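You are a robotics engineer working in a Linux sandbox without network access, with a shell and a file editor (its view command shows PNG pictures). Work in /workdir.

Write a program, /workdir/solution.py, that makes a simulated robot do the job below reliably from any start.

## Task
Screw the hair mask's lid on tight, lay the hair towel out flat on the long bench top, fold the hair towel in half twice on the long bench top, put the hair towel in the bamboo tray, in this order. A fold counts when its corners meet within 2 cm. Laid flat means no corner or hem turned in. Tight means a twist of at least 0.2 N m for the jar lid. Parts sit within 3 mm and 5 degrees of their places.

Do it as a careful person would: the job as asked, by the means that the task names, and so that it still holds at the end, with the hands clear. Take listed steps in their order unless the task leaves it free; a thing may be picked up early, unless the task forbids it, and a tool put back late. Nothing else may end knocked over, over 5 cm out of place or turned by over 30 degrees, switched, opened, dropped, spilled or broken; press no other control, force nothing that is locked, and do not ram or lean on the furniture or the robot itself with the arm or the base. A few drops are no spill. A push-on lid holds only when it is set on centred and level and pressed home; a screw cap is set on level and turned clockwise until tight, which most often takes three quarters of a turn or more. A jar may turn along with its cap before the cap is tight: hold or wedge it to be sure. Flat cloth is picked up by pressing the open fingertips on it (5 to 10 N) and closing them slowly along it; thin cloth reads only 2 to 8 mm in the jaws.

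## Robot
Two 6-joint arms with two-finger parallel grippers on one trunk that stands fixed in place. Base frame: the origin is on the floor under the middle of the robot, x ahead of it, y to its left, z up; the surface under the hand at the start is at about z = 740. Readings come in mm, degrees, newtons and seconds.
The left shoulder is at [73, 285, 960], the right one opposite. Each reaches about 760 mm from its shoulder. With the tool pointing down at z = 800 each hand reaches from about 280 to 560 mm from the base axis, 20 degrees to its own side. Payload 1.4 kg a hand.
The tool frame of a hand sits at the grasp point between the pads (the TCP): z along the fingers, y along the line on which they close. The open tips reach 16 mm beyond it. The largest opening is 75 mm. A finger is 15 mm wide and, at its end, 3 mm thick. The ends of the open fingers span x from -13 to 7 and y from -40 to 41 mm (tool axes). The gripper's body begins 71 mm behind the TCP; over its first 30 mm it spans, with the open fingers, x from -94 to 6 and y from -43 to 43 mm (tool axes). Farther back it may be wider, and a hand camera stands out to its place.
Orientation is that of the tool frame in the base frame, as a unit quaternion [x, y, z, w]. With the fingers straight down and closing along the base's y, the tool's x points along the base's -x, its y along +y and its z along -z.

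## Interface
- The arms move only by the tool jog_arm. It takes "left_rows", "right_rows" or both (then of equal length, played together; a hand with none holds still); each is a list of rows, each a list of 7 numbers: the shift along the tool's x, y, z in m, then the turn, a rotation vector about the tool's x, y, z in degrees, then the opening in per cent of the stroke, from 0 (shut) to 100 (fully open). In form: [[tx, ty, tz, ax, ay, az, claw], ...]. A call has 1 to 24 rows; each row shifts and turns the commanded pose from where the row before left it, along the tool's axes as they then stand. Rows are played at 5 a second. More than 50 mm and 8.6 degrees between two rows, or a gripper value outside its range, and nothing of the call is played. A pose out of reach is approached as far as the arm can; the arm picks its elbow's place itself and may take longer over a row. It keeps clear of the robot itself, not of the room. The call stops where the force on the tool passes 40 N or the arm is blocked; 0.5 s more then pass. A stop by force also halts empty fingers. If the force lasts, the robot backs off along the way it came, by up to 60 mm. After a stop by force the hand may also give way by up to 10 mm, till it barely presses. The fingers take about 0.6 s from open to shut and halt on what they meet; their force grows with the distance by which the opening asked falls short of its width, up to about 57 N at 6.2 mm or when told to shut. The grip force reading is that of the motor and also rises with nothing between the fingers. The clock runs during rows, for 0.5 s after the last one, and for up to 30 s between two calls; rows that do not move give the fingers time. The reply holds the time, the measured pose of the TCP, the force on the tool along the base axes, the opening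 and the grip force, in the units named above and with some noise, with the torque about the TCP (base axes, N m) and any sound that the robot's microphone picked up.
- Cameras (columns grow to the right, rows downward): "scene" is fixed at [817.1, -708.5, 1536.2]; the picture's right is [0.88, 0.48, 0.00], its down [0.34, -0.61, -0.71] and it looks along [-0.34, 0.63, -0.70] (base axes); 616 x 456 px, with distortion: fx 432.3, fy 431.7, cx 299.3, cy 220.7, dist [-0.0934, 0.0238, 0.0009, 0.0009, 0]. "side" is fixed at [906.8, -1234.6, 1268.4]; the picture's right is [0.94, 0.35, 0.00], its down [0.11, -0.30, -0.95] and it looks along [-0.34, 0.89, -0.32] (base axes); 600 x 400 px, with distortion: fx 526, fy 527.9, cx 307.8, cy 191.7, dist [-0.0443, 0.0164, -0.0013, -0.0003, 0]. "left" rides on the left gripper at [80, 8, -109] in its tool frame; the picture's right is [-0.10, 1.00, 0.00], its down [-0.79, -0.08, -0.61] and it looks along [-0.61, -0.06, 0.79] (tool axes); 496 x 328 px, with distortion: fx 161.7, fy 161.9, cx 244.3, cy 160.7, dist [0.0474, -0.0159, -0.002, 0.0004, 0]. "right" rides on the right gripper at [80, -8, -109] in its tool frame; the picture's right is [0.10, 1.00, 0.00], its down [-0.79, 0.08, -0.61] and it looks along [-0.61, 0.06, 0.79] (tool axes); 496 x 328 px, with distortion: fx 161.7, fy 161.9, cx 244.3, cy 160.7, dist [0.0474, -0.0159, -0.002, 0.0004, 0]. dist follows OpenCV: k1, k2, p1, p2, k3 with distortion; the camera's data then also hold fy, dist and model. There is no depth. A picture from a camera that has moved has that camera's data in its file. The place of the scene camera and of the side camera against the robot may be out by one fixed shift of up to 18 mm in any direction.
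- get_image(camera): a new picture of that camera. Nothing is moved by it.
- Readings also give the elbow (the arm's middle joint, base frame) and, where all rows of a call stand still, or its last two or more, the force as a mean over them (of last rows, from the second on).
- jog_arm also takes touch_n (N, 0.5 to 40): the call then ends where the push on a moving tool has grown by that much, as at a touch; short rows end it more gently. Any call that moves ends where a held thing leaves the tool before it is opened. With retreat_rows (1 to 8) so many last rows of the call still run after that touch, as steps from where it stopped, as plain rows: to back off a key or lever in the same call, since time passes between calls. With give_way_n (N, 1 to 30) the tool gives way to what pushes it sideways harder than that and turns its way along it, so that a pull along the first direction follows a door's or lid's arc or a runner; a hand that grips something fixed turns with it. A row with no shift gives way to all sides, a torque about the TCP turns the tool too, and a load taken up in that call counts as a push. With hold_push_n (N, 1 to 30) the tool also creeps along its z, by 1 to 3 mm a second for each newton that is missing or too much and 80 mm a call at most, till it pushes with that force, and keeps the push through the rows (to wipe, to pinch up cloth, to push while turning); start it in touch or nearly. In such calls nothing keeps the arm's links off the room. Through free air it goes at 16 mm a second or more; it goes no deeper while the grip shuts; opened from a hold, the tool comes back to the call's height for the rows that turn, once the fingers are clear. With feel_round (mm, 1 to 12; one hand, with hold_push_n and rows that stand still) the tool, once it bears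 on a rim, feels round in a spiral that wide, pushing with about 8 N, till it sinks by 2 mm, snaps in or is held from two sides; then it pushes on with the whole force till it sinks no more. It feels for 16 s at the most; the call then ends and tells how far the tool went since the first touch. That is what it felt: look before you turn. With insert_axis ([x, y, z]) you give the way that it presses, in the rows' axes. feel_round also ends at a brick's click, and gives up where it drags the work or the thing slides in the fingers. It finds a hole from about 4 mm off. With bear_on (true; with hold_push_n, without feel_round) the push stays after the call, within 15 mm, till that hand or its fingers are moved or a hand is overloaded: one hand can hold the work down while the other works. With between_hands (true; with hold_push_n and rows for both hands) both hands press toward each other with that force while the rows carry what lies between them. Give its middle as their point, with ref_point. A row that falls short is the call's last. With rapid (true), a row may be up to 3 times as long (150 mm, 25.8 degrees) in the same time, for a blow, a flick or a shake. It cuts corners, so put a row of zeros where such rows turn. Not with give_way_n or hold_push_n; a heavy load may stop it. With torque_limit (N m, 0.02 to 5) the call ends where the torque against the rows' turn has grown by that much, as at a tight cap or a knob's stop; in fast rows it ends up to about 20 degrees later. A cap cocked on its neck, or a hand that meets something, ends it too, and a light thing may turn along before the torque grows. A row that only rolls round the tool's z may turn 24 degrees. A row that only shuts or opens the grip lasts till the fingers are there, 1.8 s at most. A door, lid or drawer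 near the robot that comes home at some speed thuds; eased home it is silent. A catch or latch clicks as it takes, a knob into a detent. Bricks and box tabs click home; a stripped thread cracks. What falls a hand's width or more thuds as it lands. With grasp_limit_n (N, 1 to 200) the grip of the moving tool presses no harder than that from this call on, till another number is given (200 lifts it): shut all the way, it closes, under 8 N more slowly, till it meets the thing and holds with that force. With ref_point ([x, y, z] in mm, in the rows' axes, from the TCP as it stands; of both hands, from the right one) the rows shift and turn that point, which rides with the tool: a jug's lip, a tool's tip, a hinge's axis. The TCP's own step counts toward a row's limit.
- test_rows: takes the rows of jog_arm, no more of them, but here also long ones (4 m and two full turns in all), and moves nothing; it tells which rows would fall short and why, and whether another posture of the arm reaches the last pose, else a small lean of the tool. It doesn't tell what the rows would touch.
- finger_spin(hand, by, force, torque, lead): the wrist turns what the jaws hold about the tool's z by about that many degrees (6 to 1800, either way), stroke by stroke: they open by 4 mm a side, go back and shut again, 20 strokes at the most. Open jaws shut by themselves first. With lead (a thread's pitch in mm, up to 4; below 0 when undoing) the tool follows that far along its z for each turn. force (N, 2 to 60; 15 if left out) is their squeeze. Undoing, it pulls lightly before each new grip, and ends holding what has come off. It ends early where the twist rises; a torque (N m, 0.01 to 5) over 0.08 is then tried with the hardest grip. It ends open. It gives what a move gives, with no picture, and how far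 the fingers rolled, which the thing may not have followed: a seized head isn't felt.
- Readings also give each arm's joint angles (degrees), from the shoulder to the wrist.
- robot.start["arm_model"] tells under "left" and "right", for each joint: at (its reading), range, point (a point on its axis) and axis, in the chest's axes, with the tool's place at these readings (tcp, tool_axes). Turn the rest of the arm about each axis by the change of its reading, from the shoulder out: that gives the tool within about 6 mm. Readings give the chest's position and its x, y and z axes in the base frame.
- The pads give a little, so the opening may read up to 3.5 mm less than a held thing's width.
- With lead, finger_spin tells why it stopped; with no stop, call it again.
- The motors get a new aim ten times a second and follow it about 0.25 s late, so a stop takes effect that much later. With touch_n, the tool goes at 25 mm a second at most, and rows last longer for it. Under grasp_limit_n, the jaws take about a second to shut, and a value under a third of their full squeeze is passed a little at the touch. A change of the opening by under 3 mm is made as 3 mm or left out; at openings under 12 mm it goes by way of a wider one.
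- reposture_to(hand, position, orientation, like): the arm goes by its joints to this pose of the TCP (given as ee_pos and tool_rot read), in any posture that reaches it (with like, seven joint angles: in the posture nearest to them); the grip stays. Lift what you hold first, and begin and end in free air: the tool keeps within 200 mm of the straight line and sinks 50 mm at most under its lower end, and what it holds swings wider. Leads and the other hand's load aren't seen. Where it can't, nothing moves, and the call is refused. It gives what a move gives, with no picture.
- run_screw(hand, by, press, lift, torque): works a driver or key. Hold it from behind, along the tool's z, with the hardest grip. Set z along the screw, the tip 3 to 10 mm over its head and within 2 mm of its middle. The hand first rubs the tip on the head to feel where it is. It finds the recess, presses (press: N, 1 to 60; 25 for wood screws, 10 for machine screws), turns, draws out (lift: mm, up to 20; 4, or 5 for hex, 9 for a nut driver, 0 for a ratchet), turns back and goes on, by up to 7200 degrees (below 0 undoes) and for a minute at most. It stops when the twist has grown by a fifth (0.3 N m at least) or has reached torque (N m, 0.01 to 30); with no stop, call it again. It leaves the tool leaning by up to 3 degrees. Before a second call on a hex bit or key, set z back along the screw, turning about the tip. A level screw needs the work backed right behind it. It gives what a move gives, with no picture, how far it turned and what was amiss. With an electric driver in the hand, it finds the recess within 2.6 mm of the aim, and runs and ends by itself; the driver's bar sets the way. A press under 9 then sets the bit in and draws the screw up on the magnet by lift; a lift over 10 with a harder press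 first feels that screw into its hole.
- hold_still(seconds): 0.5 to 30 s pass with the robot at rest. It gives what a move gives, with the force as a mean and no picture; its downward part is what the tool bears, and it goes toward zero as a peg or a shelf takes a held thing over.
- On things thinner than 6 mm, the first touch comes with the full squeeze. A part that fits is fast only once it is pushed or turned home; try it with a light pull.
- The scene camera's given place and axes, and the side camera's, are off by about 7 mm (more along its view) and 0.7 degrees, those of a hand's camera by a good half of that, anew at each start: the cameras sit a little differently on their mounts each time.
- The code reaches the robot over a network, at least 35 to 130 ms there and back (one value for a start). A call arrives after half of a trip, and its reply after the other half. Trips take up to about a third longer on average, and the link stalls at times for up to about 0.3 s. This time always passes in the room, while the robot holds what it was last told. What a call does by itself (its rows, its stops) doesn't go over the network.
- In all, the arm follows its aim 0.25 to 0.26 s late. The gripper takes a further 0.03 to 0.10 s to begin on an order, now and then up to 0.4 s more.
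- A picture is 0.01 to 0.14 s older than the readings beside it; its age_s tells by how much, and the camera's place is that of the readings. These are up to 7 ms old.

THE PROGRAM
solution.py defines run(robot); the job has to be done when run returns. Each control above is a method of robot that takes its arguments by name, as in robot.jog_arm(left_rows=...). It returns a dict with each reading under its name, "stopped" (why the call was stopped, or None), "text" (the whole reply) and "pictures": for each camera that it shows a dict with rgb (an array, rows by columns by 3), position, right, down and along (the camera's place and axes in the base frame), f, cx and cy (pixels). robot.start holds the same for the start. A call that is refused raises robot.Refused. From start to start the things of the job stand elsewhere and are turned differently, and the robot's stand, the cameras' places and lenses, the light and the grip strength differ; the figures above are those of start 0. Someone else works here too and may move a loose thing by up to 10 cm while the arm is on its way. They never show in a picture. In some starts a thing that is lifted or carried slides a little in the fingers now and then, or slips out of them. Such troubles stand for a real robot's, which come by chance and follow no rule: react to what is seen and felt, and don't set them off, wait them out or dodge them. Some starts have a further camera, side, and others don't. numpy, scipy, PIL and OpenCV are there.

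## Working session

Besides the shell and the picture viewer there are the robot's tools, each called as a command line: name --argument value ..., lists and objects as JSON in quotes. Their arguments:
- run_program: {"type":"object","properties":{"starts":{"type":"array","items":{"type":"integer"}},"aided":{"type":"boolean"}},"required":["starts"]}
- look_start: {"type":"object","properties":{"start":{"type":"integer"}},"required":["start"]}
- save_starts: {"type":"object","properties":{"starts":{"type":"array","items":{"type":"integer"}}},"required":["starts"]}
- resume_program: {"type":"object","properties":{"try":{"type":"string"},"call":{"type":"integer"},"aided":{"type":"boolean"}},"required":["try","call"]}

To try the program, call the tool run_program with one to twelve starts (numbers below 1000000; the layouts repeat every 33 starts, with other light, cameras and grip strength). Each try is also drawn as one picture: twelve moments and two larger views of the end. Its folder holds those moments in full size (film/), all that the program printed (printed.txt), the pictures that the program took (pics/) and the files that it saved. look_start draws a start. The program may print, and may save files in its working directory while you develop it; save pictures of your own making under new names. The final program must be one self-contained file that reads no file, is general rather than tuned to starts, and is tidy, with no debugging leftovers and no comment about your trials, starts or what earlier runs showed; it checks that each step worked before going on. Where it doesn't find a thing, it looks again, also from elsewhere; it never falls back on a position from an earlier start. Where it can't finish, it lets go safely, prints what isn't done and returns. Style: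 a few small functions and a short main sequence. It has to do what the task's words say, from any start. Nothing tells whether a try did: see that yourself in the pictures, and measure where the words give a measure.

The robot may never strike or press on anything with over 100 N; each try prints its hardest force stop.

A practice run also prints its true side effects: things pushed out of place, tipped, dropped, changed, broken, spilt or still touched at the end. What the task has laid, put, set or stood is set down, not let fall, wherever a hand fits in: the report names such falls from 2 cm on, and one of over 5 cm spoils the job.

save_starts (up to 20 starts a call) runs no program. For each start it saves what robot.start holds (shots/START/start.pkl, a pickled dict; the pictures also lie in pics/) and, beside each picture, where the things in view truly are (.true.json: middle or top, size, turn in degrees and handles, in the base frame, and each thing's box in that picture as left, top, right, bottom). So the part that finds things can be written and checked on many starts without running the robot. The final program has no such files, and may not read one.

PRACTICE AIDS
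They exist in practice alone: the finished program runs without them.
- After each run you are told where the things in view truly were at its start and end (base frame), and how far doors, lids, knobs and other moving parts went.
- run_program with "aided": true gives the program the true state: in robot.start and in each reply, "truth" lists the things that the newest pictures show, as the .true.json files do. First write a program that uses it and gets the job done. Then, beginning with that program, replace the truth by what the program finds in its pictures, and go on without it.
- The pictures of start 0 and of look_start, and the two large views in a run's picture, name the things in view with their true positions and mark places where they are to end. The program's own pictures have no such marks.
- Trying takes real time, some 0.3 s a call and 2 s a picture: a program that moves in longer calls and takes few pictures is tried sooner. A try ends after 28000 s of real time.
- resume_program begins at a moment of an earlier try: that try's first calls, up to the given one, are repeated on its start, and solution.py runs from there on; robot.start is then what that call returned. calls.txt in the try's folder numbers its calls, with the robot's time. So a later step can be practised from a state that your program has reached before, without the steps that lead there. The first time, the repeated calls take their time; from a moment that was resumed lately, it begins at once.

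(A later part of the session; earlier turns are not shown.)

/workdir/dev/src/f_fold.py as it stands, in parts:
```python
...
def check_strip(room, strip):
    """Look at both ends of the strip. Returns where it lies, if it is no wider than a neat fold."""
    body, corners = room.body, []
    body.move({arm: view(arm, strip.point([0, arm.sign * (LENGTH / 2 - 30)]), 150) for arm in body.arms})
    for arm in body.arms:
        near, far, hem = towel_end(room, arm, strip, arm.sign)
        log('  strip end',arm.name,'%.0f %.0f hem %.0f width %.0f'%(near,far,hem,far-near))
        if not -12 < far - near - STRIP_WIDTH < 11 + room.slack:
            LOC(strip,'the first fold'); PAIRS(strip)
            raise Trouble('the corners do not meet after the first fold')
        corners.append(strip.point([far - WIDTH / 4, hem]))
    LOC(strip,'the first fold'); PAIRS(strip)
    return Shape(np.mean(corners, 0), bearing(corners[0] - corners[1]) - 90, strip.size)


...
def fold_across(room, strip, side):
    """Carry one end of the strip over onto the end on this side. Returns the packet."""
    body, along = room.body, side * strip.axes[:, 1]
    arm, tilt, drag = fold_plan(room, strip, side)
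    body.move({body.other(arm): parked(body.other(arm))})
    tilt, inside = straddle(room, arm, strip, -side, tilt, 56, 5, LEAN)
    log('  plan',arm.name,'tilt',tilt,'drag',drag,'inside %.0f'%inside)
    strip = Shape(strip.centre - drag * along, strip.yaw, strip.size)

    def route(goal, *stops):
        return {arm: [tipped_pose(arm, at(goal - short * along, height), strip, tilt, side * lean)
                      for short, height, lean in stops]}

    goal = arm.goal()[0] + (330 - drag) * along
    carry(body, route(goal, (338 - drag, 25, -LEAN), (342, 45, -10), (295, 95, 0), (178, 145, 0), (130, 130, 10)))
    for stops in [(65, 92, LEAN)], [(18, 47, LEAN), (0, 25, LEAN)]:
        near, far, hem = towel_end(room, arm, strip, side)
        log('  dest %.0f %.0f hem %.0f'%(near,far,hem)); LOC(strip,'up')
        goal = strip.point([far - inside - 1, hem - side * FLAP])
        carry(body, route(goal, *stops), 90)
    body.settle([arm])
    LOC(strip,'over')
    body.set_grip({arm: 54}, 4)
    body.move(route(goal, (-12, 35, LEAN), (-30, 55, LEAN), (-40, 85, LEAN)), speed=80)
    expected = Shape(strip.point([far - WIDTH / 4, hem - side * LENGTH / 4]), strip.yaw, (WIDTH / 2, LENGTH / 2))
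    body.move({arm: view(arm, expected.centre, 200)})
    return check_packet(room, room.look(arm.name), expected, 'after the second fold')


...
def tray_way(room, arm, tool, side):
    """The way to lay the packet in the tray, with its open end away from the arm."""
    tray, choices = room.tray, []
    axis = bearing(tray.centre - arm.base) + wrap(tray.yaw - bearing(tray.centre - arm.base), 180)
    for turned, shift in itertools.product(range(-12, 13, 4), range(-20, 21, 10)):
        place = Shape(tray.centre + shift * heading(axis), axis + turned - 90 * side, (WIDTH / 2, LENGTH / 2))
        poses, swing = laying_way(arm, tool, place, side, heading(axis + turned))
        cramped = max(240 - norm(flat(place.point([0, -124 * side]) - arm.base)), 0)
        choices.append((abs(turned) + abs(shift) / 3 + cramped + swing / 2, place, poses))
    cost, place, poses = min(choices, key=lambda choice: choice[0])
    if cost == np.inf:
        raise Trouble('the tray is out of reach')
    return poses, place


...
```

View /workdir/runs/116_start110/film.png

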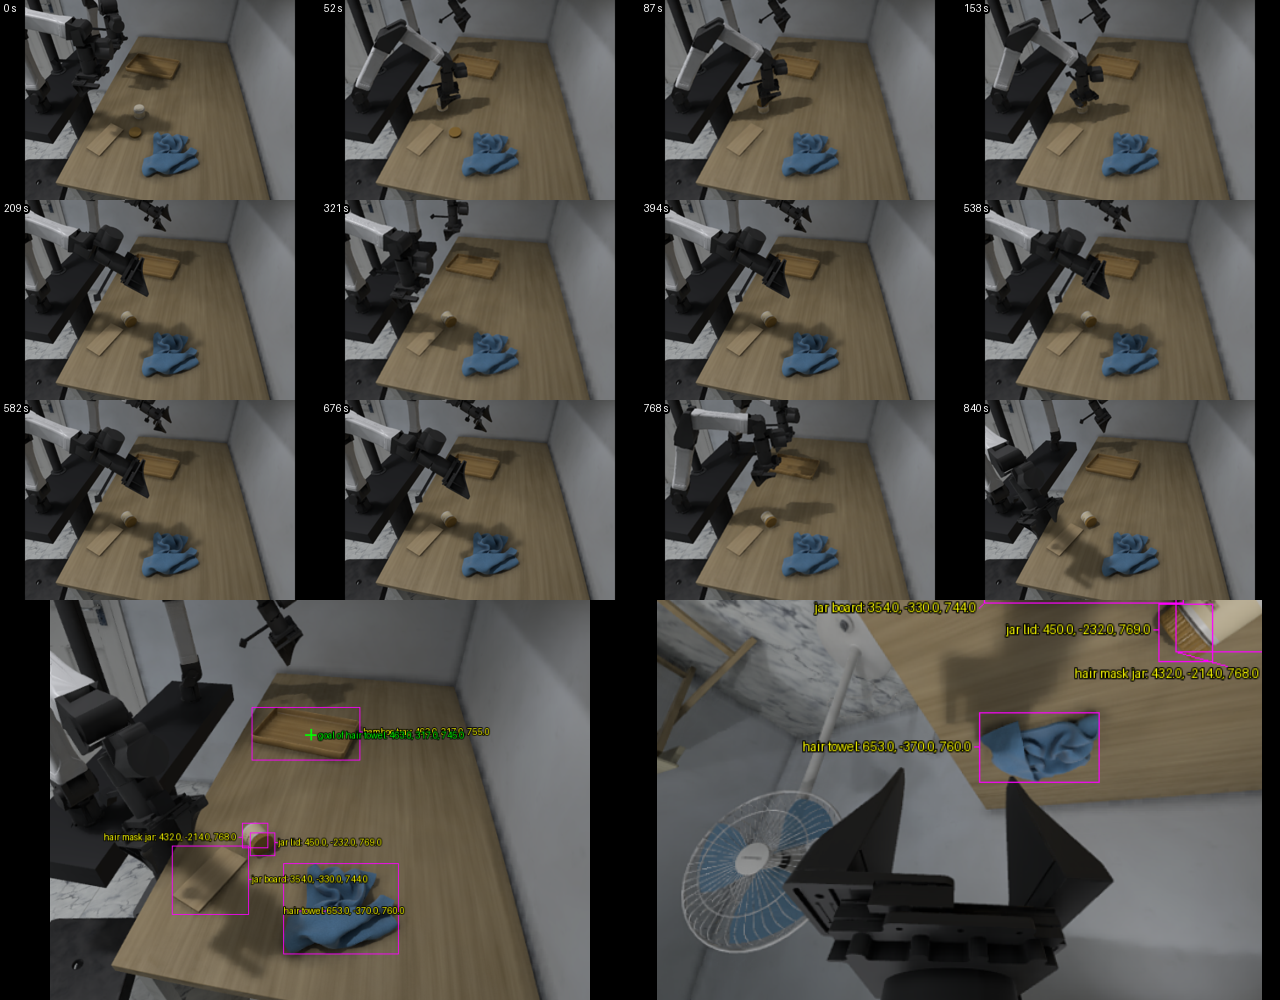

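```bash
cd /workdir/dev; cat src/d_jar.py
```

```text
# ------------------------------------------------------------------- the jar

HOVER = 95.0
GRIP_HEIGHTS = {JAR: 16.0, LID: 2.5, CLOSED: 49.0}
CARRY = 28.0
SEATED = 50.5
LID_GRIP = 51.0
HOLD_HEIGHT = 170.0
TIGHT = 0.55


def holds(arm, thing):
    return -3 < arm.gap - thing.width < 2


def round_grasp(room, arm, thing):
    """The tool's axes and the fingertips' height that suit a round thing where it stands."""
    foot, choices = room.places[thing], []
    for turned in range(-100, 101, 10):
        yaw = bearing(foot - arm.base) + turned
        fingers = Shape(foot, yaw).point([[[x, side * y] for x in (-8, 12) for y in (28, 44)] for side in (-1, 1)])
        under = BOARD_HEIGHT * (room.board.outside(fingers).min(1) < 3)
        height = max(under.max() + 2, room.support(foot, thing.width / 2) * (thing is not LID) + GRIP_HEIGHTS[thing])
        try:
            tool = arm.pose(at(foot, height), yaw=yaw, lift=70)[1]
        except Trouble:
            continue
        cost = (abs(turned) / 30 + tilt_of(tool) + max(0, 20 - room.clearance(fingers, thing).min())
                + (thing is LID) * (2 * np.ptp(under) + under.max()))
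        choices.append((cost, tool, height))
    for _, tool, height in sorted(choices, key=lambda choice: choice[0]):
        if foot[0] > 340 or all(room.body.allows(arm, at(foot - [6, 0, 0], up), tool) for up in (height, 50, HOVER)):
            return tool, height
    raise Trouble('the %s is out of reach' % thing.name)


def sight(room, picture, thing):
    """Where the picture shows the thing, near its last place, or None."""
    rough = thing.search([picture], room.places[thing], 140, room.is_open)
    return None if rough is None else thing.measure(picture, at(rough, room.support(rough, thing.width / 2)))


def hover(room, arm, thing):
    """Follow the thing till it shows right under the hand. Returns its place."""
    for _ in range(8):
        tool = round_grasp(room, arm, thing)[0]
        arm.grip = 75
        room.body.move({arm: arm.pose(at(room.places[thing], HOVER), tilt_of(tool), yaw=yaw_of(tool))})
        seen = sight(room, room.look(arm.name), thing)
        log('seen',thing.name,seen,ERR(thing,seen),'tilt %.0f'%tilt_of(tool))
        if seen is None:
            room.take_stock(room.tour(VIEWS), list(room.places))
            continue
        moved, room.places[thing] = norm(flat(seen - room.places[thing])), seen
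        if moved <= 4:
            return seen
    raise Trouble('the %s cannot be made out from above' % thing.name)


def pick_up(room, arm, thing):
    """Grip the thing and lift it a little.

    The arm's load is then the thing, with the height of the fingertips over its foot.
    """
    body = room.body
    for _ in range(4):
        foot = hover(room, arm, thing)
        tool, height = round_grasp(room, arm, thing)
        if body.move({arm: [(at(foot, height + 70), tool), (at(foot, height), tool)]}, speed=120):
            body.settle([arm])
            body.set_grip({arm: 0}, 5)
            REL('gripped',arm,thing)
            body.move({arm: (at(foot, height + CARRY), tool)}, speed=100)
            if holds(arm, thing):
                arm.load = thing, height - (foot[2] - BENCH_Z)
                return
            body.move({arm: (at(foot, height), tool)})
        body.set_grip({arm: 75}, 3)
        body.move({arm: (at(foot, height + 70), tool)})
    raise Trouble('the %s could not be picked up' % thing.name)


def upright(arm, point, height, roll=0):
    return at(point, height), arm.posed(at(point, height), 0, 0, roll)


def carried(arm, point, height):
    """The pose over the point that faces outward and keeps what is held as level as it is."""
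    return arm.pose(at(point, height), tilt_of(arm.goal()[1]))


def let_go(body, arm, point, height):
    """Lower what is held till it rests, and open the fingers."""
    body.move({arm: (at(point, height - 1), None)}, speed=60)
    body.press([arm], 2)
    body.set_grip({arm: 75}, 4)
    arm.load = None


def set_down(room, arm, spot):
    """Carry the load low over the bench and stand it on the spot. False if it was lost on the way."""
    thing, height = arm.load
    start, end = (flat(point - arm.base) for point in (arm.tip, spot))
    between = arm.base + unit(start + end) * (norm(start) + norm(end)) / 2
    room.body.move({arm: [carried(arm, point, height + CARRY) for point in (between, spot)]},
                   speed=150, smooth=True)
    kept = holds(arm, thing)
    if kept:
        let_go(room.body, arm, spot, height)
    room.places[thing], arm.load = spot, None
    REL('set',arm,thing)
    room.body.move({arm: upright(arm, spot, HOVER + 20 * (thing is CLOSED))})
    return kept


def bring(room, arm, thing, spot):
    """Move a round thing to the spot; it may be in the hand already."""
    for _ in range(5):
        if not arm.load:
            pick_up(room, arm, thing)
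        if set_down(room, arm, spot):
            return
    raise Trouble('the %s keeps slipping out of the hand' % thing.name)


def lay_lid_on(room, arm):
    """Steer the held lid by the hand's camera, lay it on the jar and let go. Returns the hand's place."""
    body, aim, height = room.body, room.places[JAR], arm.load[1]
    body.move({arm: (arm.goal()[0] + (HOVER - CARRY) * UP, None)})
    for _ in range(8):
        beyond = 45 * unit(flat(aim - arm.base))
        body.move({arm: carried(arm, aim + beyond, HOVER + height)}, speed=150)
        body.settle([arm], 1.0)
        picture = room.look(arm.name)
        jar, lid = sight(room, picture, JAR), LID.measure(picture, arm.tip - height * UP)
        log('lay: jar',jar,ERR(JAR,jar),'lid',None if lid is None else lid-arm.tip,ERR(LID,lid))
        if not holds(arm, LID):
            raise Trouble('the lid slipped out of the hand')
        if jar is None:
            raise Trouble('the jar is not where it was set down')
        room.places[JAR] = jar
        miss = flat(jar + beyond - (arm.tip if lid is None else lid))
        aim = aim + miss
        if norm(miss) < 2.5:
            break
    body.move({arm: [carried(arm, aim, HOVER + height), carried(arm, aim, JAR.height + 8 + height)]}, speed=100)
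    body.settle([arm], 1.0)
    LJ('over',arm)
    let_go(body, arm, aim, SEATED + height)
    LJ('laid',arm)
    return aim


def align(body, arm, place):
    """Close the jaws on jar and lid together from several sides, till the lid drops onto the neck."""
    for roll in 0, 90, 45, 0:
        body.move({arm: upright(arm, place, 32, roll)}, speed=80)
        body.settle([arm])
        body.set_grip({arm: 50}, 6)
        body.set_grip({arm: 75}, 3)
        LJ('clamp',arm)


def grip_lid(body, arm, place, height, roll):
    """Go round the lid with open jaws and grip it anew. True if the lid is between them."""
    body.set_grip({arm: 75}, 3)
    body.move({arm: upright(arm, place, height, roll)}, speed=80)
    body.settle([arm])
    body.set_grip({arm: 0}, 4)
    LJ('regrip',arm,(body.left.gap,body.left.tip))
    return holds(arm, LID)


def thread_on(body, arm, place):
    """Turn the lid back till it lies level on the neck, then onto the thread. Returns where the jar then stands."""
    for height, roll in (LID_GRIP + 1, 0), (LID_GRIP, 95):
        if not grip_lid(body, arm, place, height, roll):
            raise Trouble('the lid is not on the jar')
        if roll < 95:
            body.press([arm], 12)
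            body.move({arm: upright(arm, place, height, 95)}, push=5)
        body.press([arm], 12)
        body.move({arm: upright(arm, place, LID_GRIP, -100)}, push=12)
        body.press([arm], 0)
        LJ('turned',arm)
        if norm(flat(arm.tip - place)) > 4:
            place = at(arm.tip, 0)
            body.move({arm: upright(arm, place, LID_GRIP, -100)}, speed=60)
    return place


def meeting_place(room, holder, turner):
    """Where one hand can hold the jar from the side while the other turns the lid from above."""
    def leeway(point):
        poses = {holder: (point, holder.posed(point, 90)), turner: upright(turner, point, HOLD_HEIGHT + 38)}
        return min(-25 - room.bench.outside(point),
                   *(arm.leeway(inverse(arm.base, *pose)) for arm, pose in poses.items()))

    wish = at([370, -150], HOLD_HEIGHT)
    points = grid(wish, 100, 10, HOLD_HEIGHT).reshape(-1, 3)
    return max(points, key=lambda point: min(leeway(point), 5) - norm(point - wish) / 40)


def twist_home(body, turner, holder):
    """Turn the lid in strokes till the twist shows that it is tight. True if it got so."""
    place, apart = turner.goal()[0], turner.tip - holder.tip - 1.5 * UP
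    for _ in range(8):
        height = place[2] - BENCH_Z
        free = body.move({turner: upright(turner, place, height, -90)}, spin=20, torque_limit=0.3)
        LJ('stroke %s'%free,turner,body.left.torque*10)
        roll, tight = turner.q[5], False
        while not (free or tight) and roll > -108:
            roll -= 3
            body.move({turner: upright(turner, place, height, roll)}, spin=10)
            LJ('more %.0f'%roll,turner,body.left.torque*10)
            tight = abs(turner.torque[2]) > TIGHT
        body.move({turner: upright(turner, place, height, turner.q[5] + 2 * tight)})
        if tight:
            return True
        body.set_grip({turner: 75}, 3)
        body.settle([holder])
        place = holder.tip + apart
        if not any(grip_lid(body, turner, place, place[2] - BENCH_Z - lower, 10) for lower in (0, 5, 10)):
            raise Trouble('the lid cannot be gripped again')
    return False


def tighten(room, turner, spot):
    """Lift the jar by its lid, hold it with the other hand and turn the lid tight.

    Returns False if the lid came up alone; it is still in the hand then.
    """
    body, holder = room.body, room.body.other(turner)
    point = meeting_place(room, holder, turner)
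    level = holder.pose(point, 90)[1]
    before = holder.pose(point - 80 * level[:, 2], 90)
    waiting = holder.pose(at([point[0] - 10, point[1] + 270 * holder.sign], 200), 60)
    body.move({holder: holder.pose(at([390, 300 * holder.sign], 220), 45)})
    turner.load = CLOSED, GRIP_HEIGHTS[CLOSED]
    body.move({turner: [upright(turner, spot, 80, 10), upright(turner, point, HOLD_HEIGHT + 36, 10)],
               holder: [waiting, before]}, speed=150)
    body.settle([turner])
    LJ('up',turner)
    if not holds(turner, LID):
        raise Trouble('the lid slipped out of the hand')
    body.move({holder: (point + 8 * level[:, 2], level)}, speed=100)
    body.settle([holder])
    body.set_grip({holder: 0}, 5)
    held = holder.gap > 45
    log('holder',holder.gap,holder.tip-holder.goal()[0])
    tight = held and twist_home(body, turner, holder)
    body.set_grip({holder: 75}, 3)
    body.move({holder: [before, waiting]})
    body.move({holder: parked(holder), turner: upright(turner, spot, HOVER)})
    if not held:
        turner.load = LID, GRIP_HEIGHTS[LID]
    elif not tight:
        raise Trouble('the lid does not get tight')
    return tight


def fetch_lid(room, arm):
    """Stand the jar on a free spot and pick up the lid, from the bare bench so that it is held level."""
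    bring(room, arm, JAR, room.free_spot(arm, [380, -130], JAR, 100, 300))
    pick_up(room, arm, LID)
    if room.board.outside(room.places[LID]) < LID.width / 2 + 5:
        arm.load = LID, arm.load[1] + 2
        bring(room, arm, LID, room.free_spot(arm, room.places[LID], LID, 95))
        pick_up(room, arm, LID)


def close_jar(room, again):
    """Lay the lid on the jar, unless it is there from an earlier go, and screw it tight. The jar stays in the hand."""
    body, arm = room.body, room.body.right
    if again:
        room.take_stock(room.tour(VIEWS), [JAR, LID], [CLOSED])
    body.move({body.left: parked(body.left), arm: arm.pose(at([400, -300], 170))})
    if LID in room.places:
        fetch_lid(room, arm)
    for _ in range(3):
        if arm.load:
            place = at(lay_lid_on(room, arm), 0)
            align(body, arm, place)
            place = thread_on(body, arm, place)
        else:
            place = at(hover(room, arm, CLOSED), 0)
        room.places = {JAR: place}
        if not grip_lid(body, arm, place, LID_GRIP - 1, 10):
            raise Trouble('the lid is not on the jar')
        if tighten(room, arm, place):
            room.places = {CLOSED: place}
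            return
    raise Trouble('the lid does not take to the thread')


def stow_jar(room, again):
    """Stand the closed jar where the towel will not touch it."""
    arm = room.body.right
    if again:
        room.take_stock(room.tour(VIEWS), [CLOSED])
    bring(room, arm, CLOSED, room.free_spot(arm, [180, -600], CLOSED, 55))
```

```bash
cd /workdir; grep -E 'STOP|NOTE' runs/116_start100/log.txt | cut -c1-170 | head -20; sed -n '758,782p' runs/116_start100/calls.txt | tr '\n' ';'; echo; ls runs/116_start100/pics | wc -l; grep -n "class Spy" -A45 dev/dv.py | cut -c1-220; cat dev/last.py
```

```text
   STOP 159 stopped in row 3 (right hand): the torque grew by the amount asked; the commande
   STOP 233 stopped in row 7 (left hand): the held thing left the tool; the commanded pose i
   STOP 265 stopped in row 2 (right hand): the force on the tool passed its limit at 40 N (t
   STOP 410 stopped in row 15 (left hand): the held thing left the tool; the commanded pose 
   STOP 464 stopped in row 2 (right hand): the force on the tool passed its limit at 40 N (t
   STOP 465 stopped in row 4 (right hand): the force on the tool passed its limit at 40 N (t
   STOP 513 stopped in row 2 (right hand): the force on the tool passed its limit at 40 N (t
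   STOP 514 stopped in row 1 (right hand): the force on the tool passed its limit at 40 N (t
   STOP 565 stopped in row 2 (right hand): the force on the tool passed its limit at 40 N (t
   STOP 566 stopped in row 2 (right hand): the force on the tool passed its limit at 40 N (t
   STOP 567 stopped in row 4 (right hand): the force on the tool passed its limit at 40 N (t
   STOP 630 stopped in row 5 (right hand): the held thing left the tool; the commanded pose 
   STOP 891 stopped in row 2 (right hand): the force on the tool passed its limit at 40 N (t
   STOP 892 stopped in row 5 (right hand): the force on the tool passed its limit at 40 N (t
   STOP 926 stopped in row 2 (right hand): the force on the tool passed its limit at 40 N (t
   STOP 974 stopped in row 7 (right hand): the force on the tool passed its limit at 40 N (t
   STOP 1139 stopped in row 4 (right hand): the force on the tool passed its limit at 40 N (t
   STOP 1194 stopped in row 4 (right hand): the force on the tool passed its limit at 40 N (t
   STOP 1240 stopped in row 6 (right hand): the force on the tool passed its limit at 40 N (t
   STOP 1357 stopped in row 2 (right hand): the force on the tool passed its limit at 40 N (t
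758 1153.9 s get_image;759 1155.7 s jog_arm;760 1155.8 s get_image;761 1155.8 s get_image;762 1159.4 s jog_arm;763 1159.5 s get_image;764 1159.6 s get_image;765 1161.0 s jog_arm;766 1161.8 s jog_arm;767 1162.7 s jog_arm;768 1163.5 s jog_arm;769 1164.3 s jog_arm;770 1165.5 s jog_arm;771 1166.5 s jog_arm;772 1169.1 s jog_arm;773 1170.1 s jog_arm;774 1171.1 s jog_arm;775 1173.3 s jog_arm;776 1174.7 s jog_arm;777 1175.9 s jog_arm;778 1176.0 s get_image;779 1176.1 s get_image;780 1177.5 s jog_arm;781 1178.3 s jog_arm;782 1179.1 s jog_arm;
724
11:class Spy:
12-    def __init__(s,robot):
13-        s.r=robot; s.start=robot.start; s.Refused=robot.Refused; s.truth={}; s.n=0; s.last=0; s.t=0; s.note(robot.start); s.t0=time.time()
14-    def note(s,r):
15-        if 'time_s' not in r and 'pictures' not in r: return r
16-        for t in r.get('truth') or []:
17-            s.truth[t['name']]=t
18-            if t['name'] in('bamboo tray','jar board'):
19-                was=s.__dict__.setdefault('was',{}).setdefault(t['name'],t['centre'])
20-                if norm(np.array(was)-t['centre'])>2.5: log('   MOVED',s.n,t['name'],np.array(t['centre'])-was); s.was[t['name']]=t['centre']
21-        s.t=r.get('time_s',s.t)
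22-        if r.get('stopped'): log('   STOP',s.n,r['stopped'][:80])
23-        for line in (r.get('text') or '').split('\n'):
24-            m=re.search(r'(\w+) hand out of reach[^(]*\((.*?);',line)
25-            if m and (m.group(1),m.group(2)[6:])!=getattr(s,'last',0): log('   SHORT',s.n,*m.groups())
26-            if m: s.last=(m.group(1),m.group(2)[6:])
27-        for k in r:
28-            if 'sound' in k or 'short' in k or 'heard' in k: log('   NOTE',s.n,k,r[k])
29-        return r
30-    def __getattr__(s,k):
31-        def f(**a):
32-            s.n+=1; return s.note(getattr(s.r,k)(**a))
33-        return f
34-    def T(s,n): return np.array(s.truth[n]['centre'])
35-    def C(s): return np.array(s.truth['hair towel']['own_corners'])
36-    def tw(s,tag=''):
37-        t=s.truth['hair towel']; log('%s [%d t%.0f r%.0f]'%(tag,s.n,s.t,time.time()-s.t0),'towel',' '.join('(%d,%d,%d)'%(c[0],c[1],c[2]-740) for c in t['own_corners']),t['lies_open'],'top',t['top_z']-740)
import cv2,glob,numpy as np,sys
# last.py RUN n cols: the last n pictures -> /tmp/s.png
fs=sorted(glob.glob('/workdir/runs/%s*/pics/*.png'%sys.argv[1]),key=lambda f:int(f.split('/')[-1].split('_')[0])); n=int(sys.argv[2]); c=int(sys.argv[3]); ims=[]
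for f in fs[-n:]:
    im=cv2.resize(cv2.imread(f),(496,328)); cv2.putText(im,f.split('/')[-1],(4,14),0,0.5,(0,255,255),1); ims.append(im)
while len(ims)%c: ims.append(0*ims[0])
cv2.imwrite('/tmp/s.png',np.vstack([np.hstack(ims[i:i+c]) for i in range(0,len(ims),c)]))
```

```bash
cd /workdir; grep -E 'SHORT' runs/116_start100/log.txt | cut -c1-200 | head -20; grep -E '^sheet True' runs/116_start100/log.txt | cut -c1-150; grep -B3 -A2 -E 'STOP (265|464|565|891|974)' runs/116_start100/log.txt | grep -v sway | cut -c1-170; ls runs/116_start100/pics | sort -n | sed -n '360,364p'; cat dev/t_reach.py | head -50
```

```text
   SHORT 146 right row 1: the arm can't take that pose from this posture
sheet True [ 485.1 -112.3] 18.4 [263.7 444. ] dent 13 blunt 7
sheet True [481.6 -94.9] 16.9 [258.7 446.1] dent 16 blunt 9
sheet True [479.7 -96.7] 20.0 [288.4 442.9] dent 19 blunt 6
sheet True [471.5 -94. ] 16.4 [268.6 443.9] dent 23 blunt 6
sheet True [502.6 -88. ] 18.6 [264.5 442.7] dent 28 blunt 8
sheet True [463.6 -83.6] 14.6 [284.7 443.6] dent 28 blunt 6
hem end right [ 430.4 -320.8] corner 2 off [-41.4 -19.2] z 36
pinch [('left', 5.0, 5), ('right', 5.0, 1)]
edge [263 t396 r608] towel (249,28,60) (306,0,281) (400,-322,318) (389,-346,67) 0.16 top 318.0
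   STOP 265 stopped in row 2 (right hand): the force on the tool passed its limit at 40 N (t
released [267 t406 r637] towel (293,63,3) (544,134,3) (658,-283,3) (430,-346,3) 0.92 top 29.0
--
hem end right [ 656.6 -242.7] corner 3 off [  3.4 -17.3] z 7
pinch [('left', 3.8, 2), ('right', 7.3, 26)]
edge [462 t703 r1220] towel (299,31,282) (261,46,67) (423,-356,90) (428,-316,293) 0.2 top 312.0
   STOP 464 stopped in row 2 (right hand): the force on the tool passed its limit at 40 N (t
   STOP 465 stopped in row 4 (right hand): the force on the tool passed its limit at 40 N (t
released [466 t711 r1255] towel (538,150,3) (323,94,3) (435,-326,3) (653,-263,4) 0.88 top 19.0
--
hem end right [ 678.3 -240.4] corner 3 off [ -0.3 -17.6] z 4
pinch [('left', 5.3, 8), ('right', 4.6, 32)]
edge [563 t852 r1592] towel (294,34,283) (258,53,69) (385,-353,75) (405,-324,298) 0.16 top 313.0
   STOP 565 stopped in row 2 (right hand): the force on the tool passed its limit at 40 N (t
   STOP 566 stopped in row 2 (right hand): the force on the tool passed its limit at 40 N (t
   STOP 567 stopped in row 4 (right hand): the force on the tool passed its limit at 40 N (t
--
end left [490.  -4.] [496.7 -31.3] corner 0 off [3. 9.] z 3
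pinch [('left', 7.7, 14)]
   STOP 891 stopped in row 2 (right hand): the force on the tool passed its limit at 40 N (t
diagonal [891 t1365 r2719] towel (481,132,285) (554,78,87) (643,-263,227) (569,-171,45) 0.23 top 301.0
   STOP 892 stopped in row 5 (right hand): the force on the tool passed its limit at 40 N (t
--
hem end right [ 683.6 -246.4] corner 2 off [ -2.6 -18.6] z 3
pinch [('left', 6.3, 12), ('right', 6.7, 33)]
edge [971 t1479 r2993] towel (242,45,74) (296,36,280) (413,-321,294) (392,-352,83) 0.21 top 315.0
   STOP 974 stopped in row 7 (right hand): the force on the tool passed its limit at 40 N (t
released [975 t1488 r3014] towel (289,86,3) (536,163,3) (664,-252,5) (411,-333,3) 1.0 top 12.0
835_right.png
849_left.json
849_left.png
850_right.json
850_right.png
"""reach of the folds and the carry on every layout, on the kinematic stand-in with ideal sight"""
from t_site import *; from fake import Fake; import dv,pickle,traceback
for n in 'log LOC PAIRS PIC TW TRAYERR'.split(): setattr(dv,n,lambda *a:None)
dv.G={}
sites=pickle.load(open('/workdir/dev/cache/sites.pkl','rb'))
st=pickle.load(open('/workdir/shots/13/start.pkl','rb'))
dv.towel_end=lambda room,arm,box,side:(-box.size[0]/2-2,box.size[0]/2,side*box.size[1]/2)
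dv.outline=lambda room,p,e:(e,0)
want=list(map(int,sys.argv[2:])); dx=float(sys.argv[1])
for k,r in rooms():
    if want and k not in want: continue
    F=Fake(st); F.hold=8; r.body=b=Body(F); r.look=lambda n:None; r.follow_tray=lambda p:None; r.slack=9; r.robot=F
    c,y=sites[k]; box=Shape(c+dx*heading(y),y,(WIDTH,LENGTH)); out=[]; rec=[]
    play=b.play
    def spy(paths,**o):
        for a,p in paths.items(): rec.extend((a,q) for q,g in p)
        return play(paths,**o)
    b.play=spy
    dv.log=lambda *a: out.append('%s t%d D%d'%(a[1][0],a[3],a[5])) if a[0].startswith('  plan') else None
    try:
        b.move({a:view(a,box.point([0,170*a.sign]),170) for a in b.arms}); rec.clear()
        s=fold_lengthwise(r,box,1); T=[chain(a.base,q)[2:] for a,q in rec]
        out.append('minx %.0f maxtilt %.0f'%(min(t[0][0] for t in T),max(tilt_of(t[1]) for t in T if t[0][2]<800)))
        out.append('yaw %d'%(s.yaw-box.yaw)); out.append('strip %s tray %.0f'%(((s.centre-box.centre)@box.axes).round(),s.outside(r.tray.outline(20)[0]).min()))
        p=fold_across(r,s,1); n=len(rec)
        tw=dv.tray_way
        def t2(*a):
            P,pl=tw(*a); 'turned' in out[-1] or out.append('t%.0f turned %.0f shift %.0f r0 %.0f lean %.0f'%(np.degrees(np.arcsin(abs(a[2][1,2]))),wrap(pl.yaw+90-r.tray.yaw,180),(pl.centre-r.tray.centre)@pl.axes[:,1],norm(flat(P[0][0]-b.left.base)),np.degrees(np.arcsin(P[-2][1][:,2]@pl.axes[:,1])))); return P,pl
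        dv.tray_way=t2
        try: put_in_tray(r,p,1)
        finally: dv.tray_way=tw
        out.append('leeway %.1f t %.0f'%(min(a.leeway(q) for a,q in rec),F.t))
    except Trouble as e: out.append('TROUBLE %s in %s'%(e,[f.name for f in traceback.extract_tb(e.__traceback__)][1:3]))
    print(k,*out,flush=True)
```

```bash
cd /workdir; for d in runs/0[5-9]*_* runs/10[0-7]_*; do [ -f $d/log.txt ] || continue; grep -A1 -E "^ +(the first fold|after the second fold|in the tray) \[" $d/log.txt | grep -v '^--' | paste - - | sed -E 's/tips.*PAIRS/PAIRS/; s/ +/ /g; s/after the second fold/F2/g; s/in the tray/TR/g; s/the first fold/F1/; s/ open.*//' | grep -v TR | sed "s|^|${d#runs/} |" | cut -c1-170; done | tail -70; sed -n '/^def fold_lengthwise/,/^def tipped(/p' dev/src_v97/f_fold.py; sed -n '1,/^def fold_lengthwise/p' dev/src_v97/f_fold.py | grep -vE '^\s*$' | head -110
```

```text
057_start13  F1 [7] (58,219,3) (66,214,6) (60,-218,13) (64,-215,5) top 23.0 PAIRS 01 9 23 6 | 03 433 12 432 | all 436
057_start13  F2 [37] (61,116,3) (68,111,5) (69,126,9) (73,101,24) top 35.0 PAIRS 01 9 23 25 | 03 19 12 15 | all 25
058_start13  F1 [7] (58,219,3) (66,214,6) (60,-218,13) (64,-215,5) top 23.0 PAIRS 01 9 23 6 | 03 433 12 432 | all 436
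058_start13  F2 [37] (59,114,3) (66,108,5) (64,122,14) (71,95,26) top 37.0 PAIRS 01 9 23 28 | 03 23 12 14 | all 28
063_start40  F1 [261] (40,217,3) (48,212,8) (50,-220,14) (53,-218,4) top 17.0 PAIRS 01 9 23 4 | 03 435 12 432 | all 437
063_start40  F2 [289] (58,111,3) (65,107,7) (64,113,17) (62,90,27) top 41.0 PAIRS 01 8 23 24 | 03 22 12 7 | all 24
063_start40  F1 [513] (48,225,3) (52,223,7) (52,-212,9) (50,-212,3) top 30.0 PAIRS 01 4 23 2 | 03 437 12 435 | all 437
063_start40  F2 [534] (61,109,3) (64,107,7) (67,115,15) (66,101,21) top 34.0 PAIRS 01 4 23 14 | 03 9 12 9 | all 14
063_start41  F1 [296] (49,-214,3) (28,-213,14) (52,215,8) (50,223,3) top 31.0 PAIRS 01 21 23 8 | 03 436 12 429 | all 436
063_start41  F2 [319] (74,100,28) (53,117,17) (67,102,8) (65,108,3) top 39.0 PAIRS 01 27 23 7 | 03 13 12 21 | all 27
063_start41  F1 [544] (60,-207,3) (26,-212,9) (49,221,9) (48,227,3) top 18.0 PAIRS 01 35 23 6 | 03 435 12 433 | all 439
063_start41  F1 [869] (41,224,12) (53,226,3) (64,-209,4) (35,-208,15) top 21.0 PAIRS 01 12 23 29 | 03 432 12 435 | all 435
063_start41  F2 [896] (66,108,11) (75,116,3) (60,90,22) (39,116,14) top 39.0 PAIRS 01 12 23 33 | 03 27 12 30 | all 36
063_start42  F1 [478] (32,-214,3) (68,-196,3) (27,238,3) (34,223,3) top 27.0 PAIRS 01 40 23 17 | 03 436 12 436 | all 452
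063_start42  F2 [507] (17,110,27) (48,123,17) (40,117,4) (45,101,3) top 38.0 PAIRS 01 33 23 16 | 03 29 12 10 | all 33
063_start42  F1 [718] (41,215,8) (37,218,3) (51,-217,7) (25,-214,18) top 29.0 PAIRS 01 5 23 25 | 03 430 12 436 | all 436
063_start42  F2 [750] (31,102,7) (27,104,3) (69,114,3) (43,131,5) top 33.0 PAIRS 01 5 23 31 | 03 31 12 43 | all 43
063_start42  F1 [1045] (44,-223,9) (41,-214,3) (34,224,3) (45,211,7) top 24.0 PAIRS 01 10 23 17 | 03 434 12 437 | all 447
063_start42  F2 [1073] (51,111,15) (32,71,45) (43,107,3) (53,94,8) top 47.0 PAIRS 01 45 23 16 | 03 17 12 37 | all 45
063_start42  F1 [1394] (51,-216,11) (47,-216,3) (45,216,3) (43,218,11) top 21.0 PAIRS 01 4 23 2 | 03 434 12 433 | all 434
063_start42  F2 [1426] (50,132,7) (39,122,21) (46,108,3) (45,110,9) top 41.0 PAIRS 01 15 23 2 | 03 22 12 16 | all 24
063_start44  F1 [308] (61,224,9) (59,214,3) (49,-221,9) (53,-211,15) top 18.0 PAIRS 01 10 23 10 | 03 436 12 435 | all 445
063_start44  F2 [334] (67,103,8) (66,94,3) (57,103,20) (58,108,13) top 36.0 PAIRS 01 9 23 5 | 03 10 12 13 | all 16
063_start47  F1 [289] (50,220,4) (53,218,9) (50,-216,15) (39,-214,6) top 33.0 PAIRS 01 4 23 11 | 03 435 12 433 | all 436
063_start47  F2 [317] (58,111,3) (61,109,8) (58,118,14) (51,103,22) top 45.0 PAIRS 01 3 23 16 | 03 10 12 9 | all 16
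063_start47  F1 [494] (52,223,3) (56,219,14) (50,-216,12) (48,-215,5) top 20.0 PAIRS 01 6 23 2 | 03 438 12 435 | all 439
063_start47  F2 [521] (55,111,3) (60,108,11) (56,115,19) (55,87,25) top 39.0 PAIRS 01 5 23 28 | 03 24 12 8 | all 28
078_start48  F1 [310] (60,216,9) (58,216,3) (44,-217,7) (51,-217,13) top 18.0 PAIRS 01 2 23 7 | 03 433 12 433 | all 433
078_start48  F2 [332] (53,111,9) (50,114,3) (37,84,23) (47,113,15) top 36.0 PAIRS 01 4 23 31 | 03 6 12 33 | all 33
078_start52  F1 [338] (54,-215,3) (62,-214,12) (53,223,8) (51,222,3) top 23.0 PAIRS 01 8 23 3 | 03 437 12 437 | all 438
078_start52  F2 [364] (64,92,25) (70,108,16) (66,101,8) (64,99,3) top 33.0 PAIRS 01 17 23 3 | 03 7 12 8 | all 17
078_start54  F1 [291] (53,220,3) (54,218,8) (49,-217,13) (43,-215,3) top 17.0 PAIRS 01 3 23 7 | 03 435 12 435 | all 437
078_start54  F2 [314] (64,109,3) (66,107,8) (64,107,17) (53,86,23) top 42.0 PAIRS 01 3 23 24 | 03 25 12 2 | all 25
080_start13  F1 [8] (58,219,3) (66,214,6) (60,-218,13) (64,-215,5) top 23.0 PAIRS 01 9 23 6 | 03 433 12 432 | all 436
080_start13  F2 [58] (57,116,3) (63,110,7) (57,76,14) (63,74,38) top 47.0 PAIRS 01 8 23 7 | 03 42 12 35 | all 42
084_start13  F1 [8] (58,219,3) (66,214,6) (60,-218,13) (64,-215,5) top 23.0 PAIRS 01 9 23 6 | 03 433 12 432 | all 436
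085_start13  F1 [8] (58,219,3) (66,214,6) (60,-218,13) (64,-215,5) top 23.0 PAIRS 01 9 23 6 | 03 433 12 432 | all 436
089_start13  F1 [8] (58,219,3) (66,214,6) (60,-218,13) (64,-215,5) top 23.0 PAIRS 01 9 23 6 | 03 433 12 432 | all 436
089_start13  F1 [22] (66,228,3) (72,223,6) (59,-213,14) (65,-209,5) top 23.0 PAIRS 01 8 23 7 | 03 437 12 436 | all 441
089_start13  F2 [51] (55,112,3) (62,104,7) (57,107,15) (53,77,25) top 38.0 PAIRS 01 10 23 31 | 03 36 12 5 | all 36
091_start13  F1 [8] (58,219,3) (66,214,6) (60,-218,13) (64,-215,5) top 23.0 PAIRS 01 9 23 6 | 03 433 12 432 | all 436
094_start13  F1 [8] (58,219,3) (66,214,6) (60,-218,13) (64,-215,5) top 23.0 PAIRS 01 9 23 6 | 03 433 12 432 | all 436
095_start13  F1 [8] (58,219,3) (66,214,6) (60,-218,13) (64,-215,5) top 23.0 PAIRS 01 9 23 6 | 03 433 12 432 | all 436
095_start13  F1 [40] (66,229,3) (71,222,9) (70,-210,11) (67,-207,3) top 18.0 PAIRS 01 9 23 4 | 03 436 12 433 | all 439
096_start13  F1 [8] (58,219,3) (66,214,6) (60,-218,13) (64,-215,5) top 23.0 PAIRS 01 9 23 6 | 03 433 12 432 | all 436
096_start13  F1 [42] (75,228,3) (72,225,9) (65,-183,11) (67,-178,3) top 17.0 PAIRS 01 4 23 6 | 03 406 12 409 | all 411
097_start13  F1 [8] (58,219,3) (66,214,6) (60,-218,13) (64,-215,5) top 23.0 PAIRS 01 9 23 6 | 03 433 12 432 | all 436
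098_start13  F1 [57] (60,211,3) (64,214,8) (43,-219,13) (44,-224,6) top 16.0 PAIRS 01 5 23 6 | 03 435 12 433 | all 439
098_start13  F2 [83] (55,103,3) (59,105,8) (59,101,16) (64,81,23) top 36.0 PAIRS 01 4 23 20 | 03 23 12 4 | all 24
101_start13  F1 [38] (74,226,11) (78,216,3) (59,-216,3) (69,-200,9) top 24.0 PAIRS 01 11 23 19 | 03 425 12 432 | all 442
102_start13  F1 [35] (81,202,12) (78,204,3) (60,-230,3) (68,-213,9) top 26.0 PAIRS 01 4 23 18 | 03 415 12 434 | all 434
102_start13  F2 [61] (56,112,11) (54,112,3) (46,82,28) (61,88,15) top 42.0 PAIRS 01 2 23 16 | 03 24 12 31 | all 32
103_start13  F1 [34] (83,205,12) (78,206,3) (59,-227,3) (69,-213,13) top 24.0 PAIRS 01 5 23 17 | 03 418 12 434 | all 434
103_start13  F2 [61] (58,111,12) (52,114,3) (88,-117,3) (51,29,24) top 45.0 PAIRS 01 6 23 151 | 03 82 12 233 | all 233
104_start13  F1 [34] (80,210,13) (78,209,3) (61,-223,3) (67,-212,13) top 24.0 PAIRS 01 3 23 13 | 03 423 12 432 | all 434
105_start13  F1 [34] (89,203,11) (81,210,3) (55,-225,3) (61,-215,10) top 24.0 PAIRS 01 11 23 12 | 03 419 12 435 | all 435
105_start13  F2 [62] (59,112,10) (50,118,3) (58,110,21) (56,122,15) top 42.0 PAIRS 01 11 23 12 | 03 10 12 11 | all 12
106_start50  F1 [391] (68,212,12) (78,200,3) (50,-227,3) (57,-213,11) top 26.0 PAIRS 01 16 23 16 | 03 425 12 428 | all 439
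106_start50  F2 [420] (55,111,9) (64,100,3) (52,107,20) (57,113,15) top 43.0 PAIRS 01 14 23 8 | 03 3 12 14 | all 15
106_start61  F1 [372] (16,216,38) (64,205,5) (63,-226,14) (-14,-215,21) top 38.0 PAIRS 01 49 23 77 | 03 432 12 431 | all 444
106_start61  F2 [401] (66,102,11) (69,95,3) (61,100,16) (-16,113,15) top 45.0 PAIRS 01 9 23 78 | 03 82 12 9 | all 87
106_start68  F1 [421] (53,-227,4) (55,-211,10) (56,213,11) (84,199,3) top 24.0 PAIRS 01 16 23 31 | 03 426 12 424 | all 439
106_start68  F1 [600] (72,-206,14) (66,-225,3) (68,208,3) (63,211,8) top 29.0 PAIRS 01 20 23 6 | 03 417 12 433 | all 436
106_start68  F2 [624] (51,96,15) (46,102,23) (59,105,3) (53,108,8) top 46.0 PAIRS 01 8 23 6 | 03 12 12 13 | all 13
106_start69  F1 [505] (60,-225,3) (-17,-208,18) (-4,217,25) (75,207,3) top 36.0 PAIRS 01 79 23 80 | 03 433 12 425 | all 447
106_start69  F2 [532] (59,85,10) (1,98,23) (2,114,26) (64,109,3) top 39.0 PAIRS 01 59 23 62 | 03 24 12 16 | all 64
106_start73  F1 [444] (66,206,11) (68,204,3) (73,-224,4) (82,-211,11) top 27.0 PAIRS 01 3 23 16 | 03 417 12 428 | all 430
106_start73  F2 [469] (66,103,11) (69,101,3) (46,107,20) (52,115,13) top 35.0 PAIRS 01 3 23 10 | 03 19 12 23 | all 23
107_start13  F1 [38] (83,204,12) (80,207,3) (57,-226,3) (63,-213,12) top 24.0 PAIRS 01 4 23 14 | 03 418 12 434 | all 434
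107_start13  F2 [63] (57,115,10) (53,117,3) (53,116,20) (51,122,14) top 40.0 PAIRS 01 4 23 7 | 03 10 12 1 | all 10
def fold_lengthwise(room, box):
    """Lift the towel by its midline and lay it down so that both halves trail. Returns the strip."""
    body, strip = room.body, strip_place(room, box)
    box = draw_nearer(room, box)
    body.move({arm: over(arm, (box.point([0, arm.sign * (LENGTH / 2 - INSET)]), jaws_lengthwise(arm, box)[1], 0), 40)
               for arm in body.arms}, opening=40)
    for arm in body.arms:
        pinch_middle(room, arm, box)
    LOC(box,'pinched')
    half = (body.left.tip - body.right.tip) @ box.axes[:, 1] / 2 + 3
    start = Shape((body.left.tip + body.right.tip) / 2, box.yaw)
    crease = Shape(strip.point([-WIDTH / 4, 0]), strip.yaw)
    tools = {arm: turn(2, -box.yaw) @ arm.goal()[1] for arm in body.arms}

    def routes(*stops):
        return {arm: [leaned(arm, at(line.point([x, half * arm.sign]), height), turn(2, line.yaw) @ tools[arm],
                             line.axes[:, 0], lean) for line, x, height, lean in stops] for arm in body.arms}

    carry(body, routes((start, 0, 50, 0), (start, 20, 150, 15), (crease, 210, 150, 25)))
    LOC(box,'up')
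    body.move(routes((crease, 200, 132, 25), (crease, 100, 100, 40)), speed=100)
    body.move(routes((crease, 60, 70, 45), (crease, 20, 25, 45), (crease, 0, 16, 45)), speed=100)
    body.settle(body.arms)
    LOC(box,'over')
    body.set_grip({arm: 22 for arm in body.arms}, 4)
    body.move({arm: leaned(arm, arm.goal()[0] - 55 * arm.goal()[1][:, 2], arm.goal()[1], -strip.axes[:, 0])
               for arm in body.arms}, speed=100)
    return check_strip(room, strip)


def tipped(box, tilt, lean):
# ----------------------------------------------------------------- the folds
INSET = 13.0
FLAP = 43.0
LEAN = 15
GRIP_DEPTH = 52.0
STRIP_WIDTH = 131.0
PACKET = np.array([156.0, 244.0])
def leaned(arm, point, tool, toward, least=0):
    """The pose with the fingers swung toward this side by the least angle that the arm reaches."""
    for lean in range(least, least + 76, 2):
        swung = rotation(lean * np.cross(toward, UP)) @ tool
        if arm.reaches(point, swung):
            return point, swung
    raise Trouble('the %s hand cannot reach %s' % (arm.name, point.round()))
def towel_end(room, arm, box, side):
    """The near edge, the far edge and the hem at one end of the box, in its axes, as the hand sees them."""
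    folded = box.size[0] < 0.75 * WIDTH
    patch = Patch(room, [room.look(arm.name)], box.point([0, side * box.size[1] / 2]), 220, 8 if folded else 4)
    across, along = ((patch.points - box.centre) @ box.axes * [1, side]).T
    if len(along) < 300:
        raise Trouble('the towel is not where it was laid')
    near, far = np.percentile(across[along > np.percentile(along, 99.5) - 40], [0.3, 99.7])
    lines = np.linspace(far - 50 if folded else near, far, 11)[1:-1]
    hem = np.median([along[abs(across - line) < 3].max(initial=0) for line in lines])
    if folded:
        far = across[abs(along - hem + 15) < 10].max(initial=far - 20)
    return near, far, side * hem
def jaws_lengthwise(arm, box):
    """The tilt and the yaw for a pinch at the middle of the hand's short hem, with the jaws along that hem."""
    point = box.point([0, arm.sign * (LENGTH / 2 - INSET)])
    choices = [(least_tilt(arm, point, yaw), yaw) for yaw in (box.yaw - 90, box.yaw + 90)]
    return min(choices, key=lambda choice: choice[0] + abs(wrap(choice[1] - bearing(point - arm.base))) / 10)
def draw_nearer(room, box):
    """Pull the flat towel toward the robot, if the middles of its short hems are hard to reach."""
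    body = room.body
    for way in range(0, 71, 5):
        nearer = Shape(box.point([-way, 0]), box.yaw, box.size)
        if max(jaws_lengthwise(arm, nearer)[0] for arm in body.arms) <= 20:
            break
    if not way:
        return box
    log('draw nearer',way)
    hem, shift = Shape(box.point([-WIDTH / 2, 0]), box.yaw), -(way + 12) * box.axes[:, 0]
    if take_hem(room, hem, -1):
        carry(body, {arm: [arm.shifted(share * shift + 12 * UP) for share in (0.3, 1)] for arm in body.arms}, 60)
    release(body, {arm: -inward(arm, hem) for arm in body.arms}, JAWS)
    TW('drawn')
    return Shape(box.centre + shift, box.yaw, box.size)
def strip_place(room, box):
    """Where the towel is to lie after its first fold: near, and with room for a hand at either end."""
    def cost(strip):
        total = norm(strip.centre - box.point([-55, 0])) + 2 * abs(strip.yaw - box.yaw) + 6 * room.crowding(strip)
        for arm in room.body.arms:
            end = strip.point([-WIDTH / 4, arm.sign * LENGTH / 2])
            total += 4 * max(345 - end[0], 0) + 3 * max(norm(flat(end - arm.base)) - 440, 0)
        return total
    return min((Shape(box.point([x, y]), box.yaw + turned, (WIDTH / 2, LENGTH))
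                for x in range(-105, 41, 10) for y in range(-60, 61, 10) for turned in range(-15, 16, 5)), key=cost)
def pinch_middle(room, arm, box):
    """Pinch the middle of the hand's short hem, so that the camera shows as much cloth on either side."""
    def excess():
        near, far, _ = towel_end(room, arm, box, arm.sign)
        log('   edges %.0f %.0f'%(near,far))
        return near + far - 2 * (arm.tip - box.centre) @ box.axes[:, 0]
    body, yaw, still = room.body, jaws_lengthwise(arm, box)[1], np.zeros(3)
    near, far, hem = towel_end(room, arm, box, arm.sign)
    log('  first',arm.name,'%.0f %.0f hem %.0f'%(near,far,hem))
    if far - near < WIDTH - 16:
        raise Trouble('a hem of the towel is turned in')
    across, inset, bias = (near + far) / 2 + 4, INSET, 4.0
    for attempt in range(8):
        place = {arm: (box.point([across, hem - arm.sign * inset]), yaw, still)}
        touch(body, place, 40)
        miss = excess() / 2 + bias
        log('  touch',arm.name,'miss %.1f'%miss)
        across += np.clip(miss, -10, 10)
        if abs(miss) > 2.5 + attempt / 2:
            body.move({arm: arm.shifted(20 * UP)})
            continue
        if gather(body, place):
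            skew = excess()
            log('  after',arm.name,'skew %.0f'%skew); LOC(box,'tried')
            if abs(skew + 2) < 11 + attempt:
                return
            across, bias = across + skew / 6, bias + skew / 6
        else:
            inset += 5
        release(body, {arm: still}, 60)
    raise Trouble('the towel could not be pinched at its middle')
def check_strip(room, strip):
    """Look at both ends of the strip. Returns where it lies, if it is no wider than a neat fold."""
    body, corners = room.body, []
    body.move({arm: view(arm, strip.point([0, arm.sign * (LENGTH / 2 - 30)]), 150) for arm in body.arms})
    for arm in body.arms:
        near, far, hem = towel_end(room, arm, strip, arm.sign)
        log('  strip end',arm.name,'%.0f %.0f hem %.0f width %.0f'%(near,far,hem,far-near))
        if not -12 < far - near - STRIP_WIDTH < 11 + room.slack:
            LOC(strip,'the first fold'); PAIRS(strip)
            raise Trouble('the corners do not meet after the first fold')
        corners.append(strip.point([far - WIDTH / 4, hem]))
    LOC(strip,'the first fold'); PAIRS(strip)
    return Shape(np.mean(corners, 0), bearing(corners[0] - corners[1]) - 90, strip.size)
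def check_packet(room, picture, expected, when):
    """The rectangle of the towel folded twice, if its layers lie on one another."""
    box, dent = outline(room, [picture], expected)
    log('CHECK',when,box.size,'dent %.0f'%dent,'at',(box.centre-expected.centre)@expected.axes,'%.1f'%(box.yaw-expected.yaw)); LOC(expected,when); PAIRS(box)
    if dent > 35 or any(box.size > PACKET + room.slack) or any(box.size < PACKET - 40):
        raise Trouble('the corners do not meet ' + when)
    return box
def fold_lengthwise(room, box):
```

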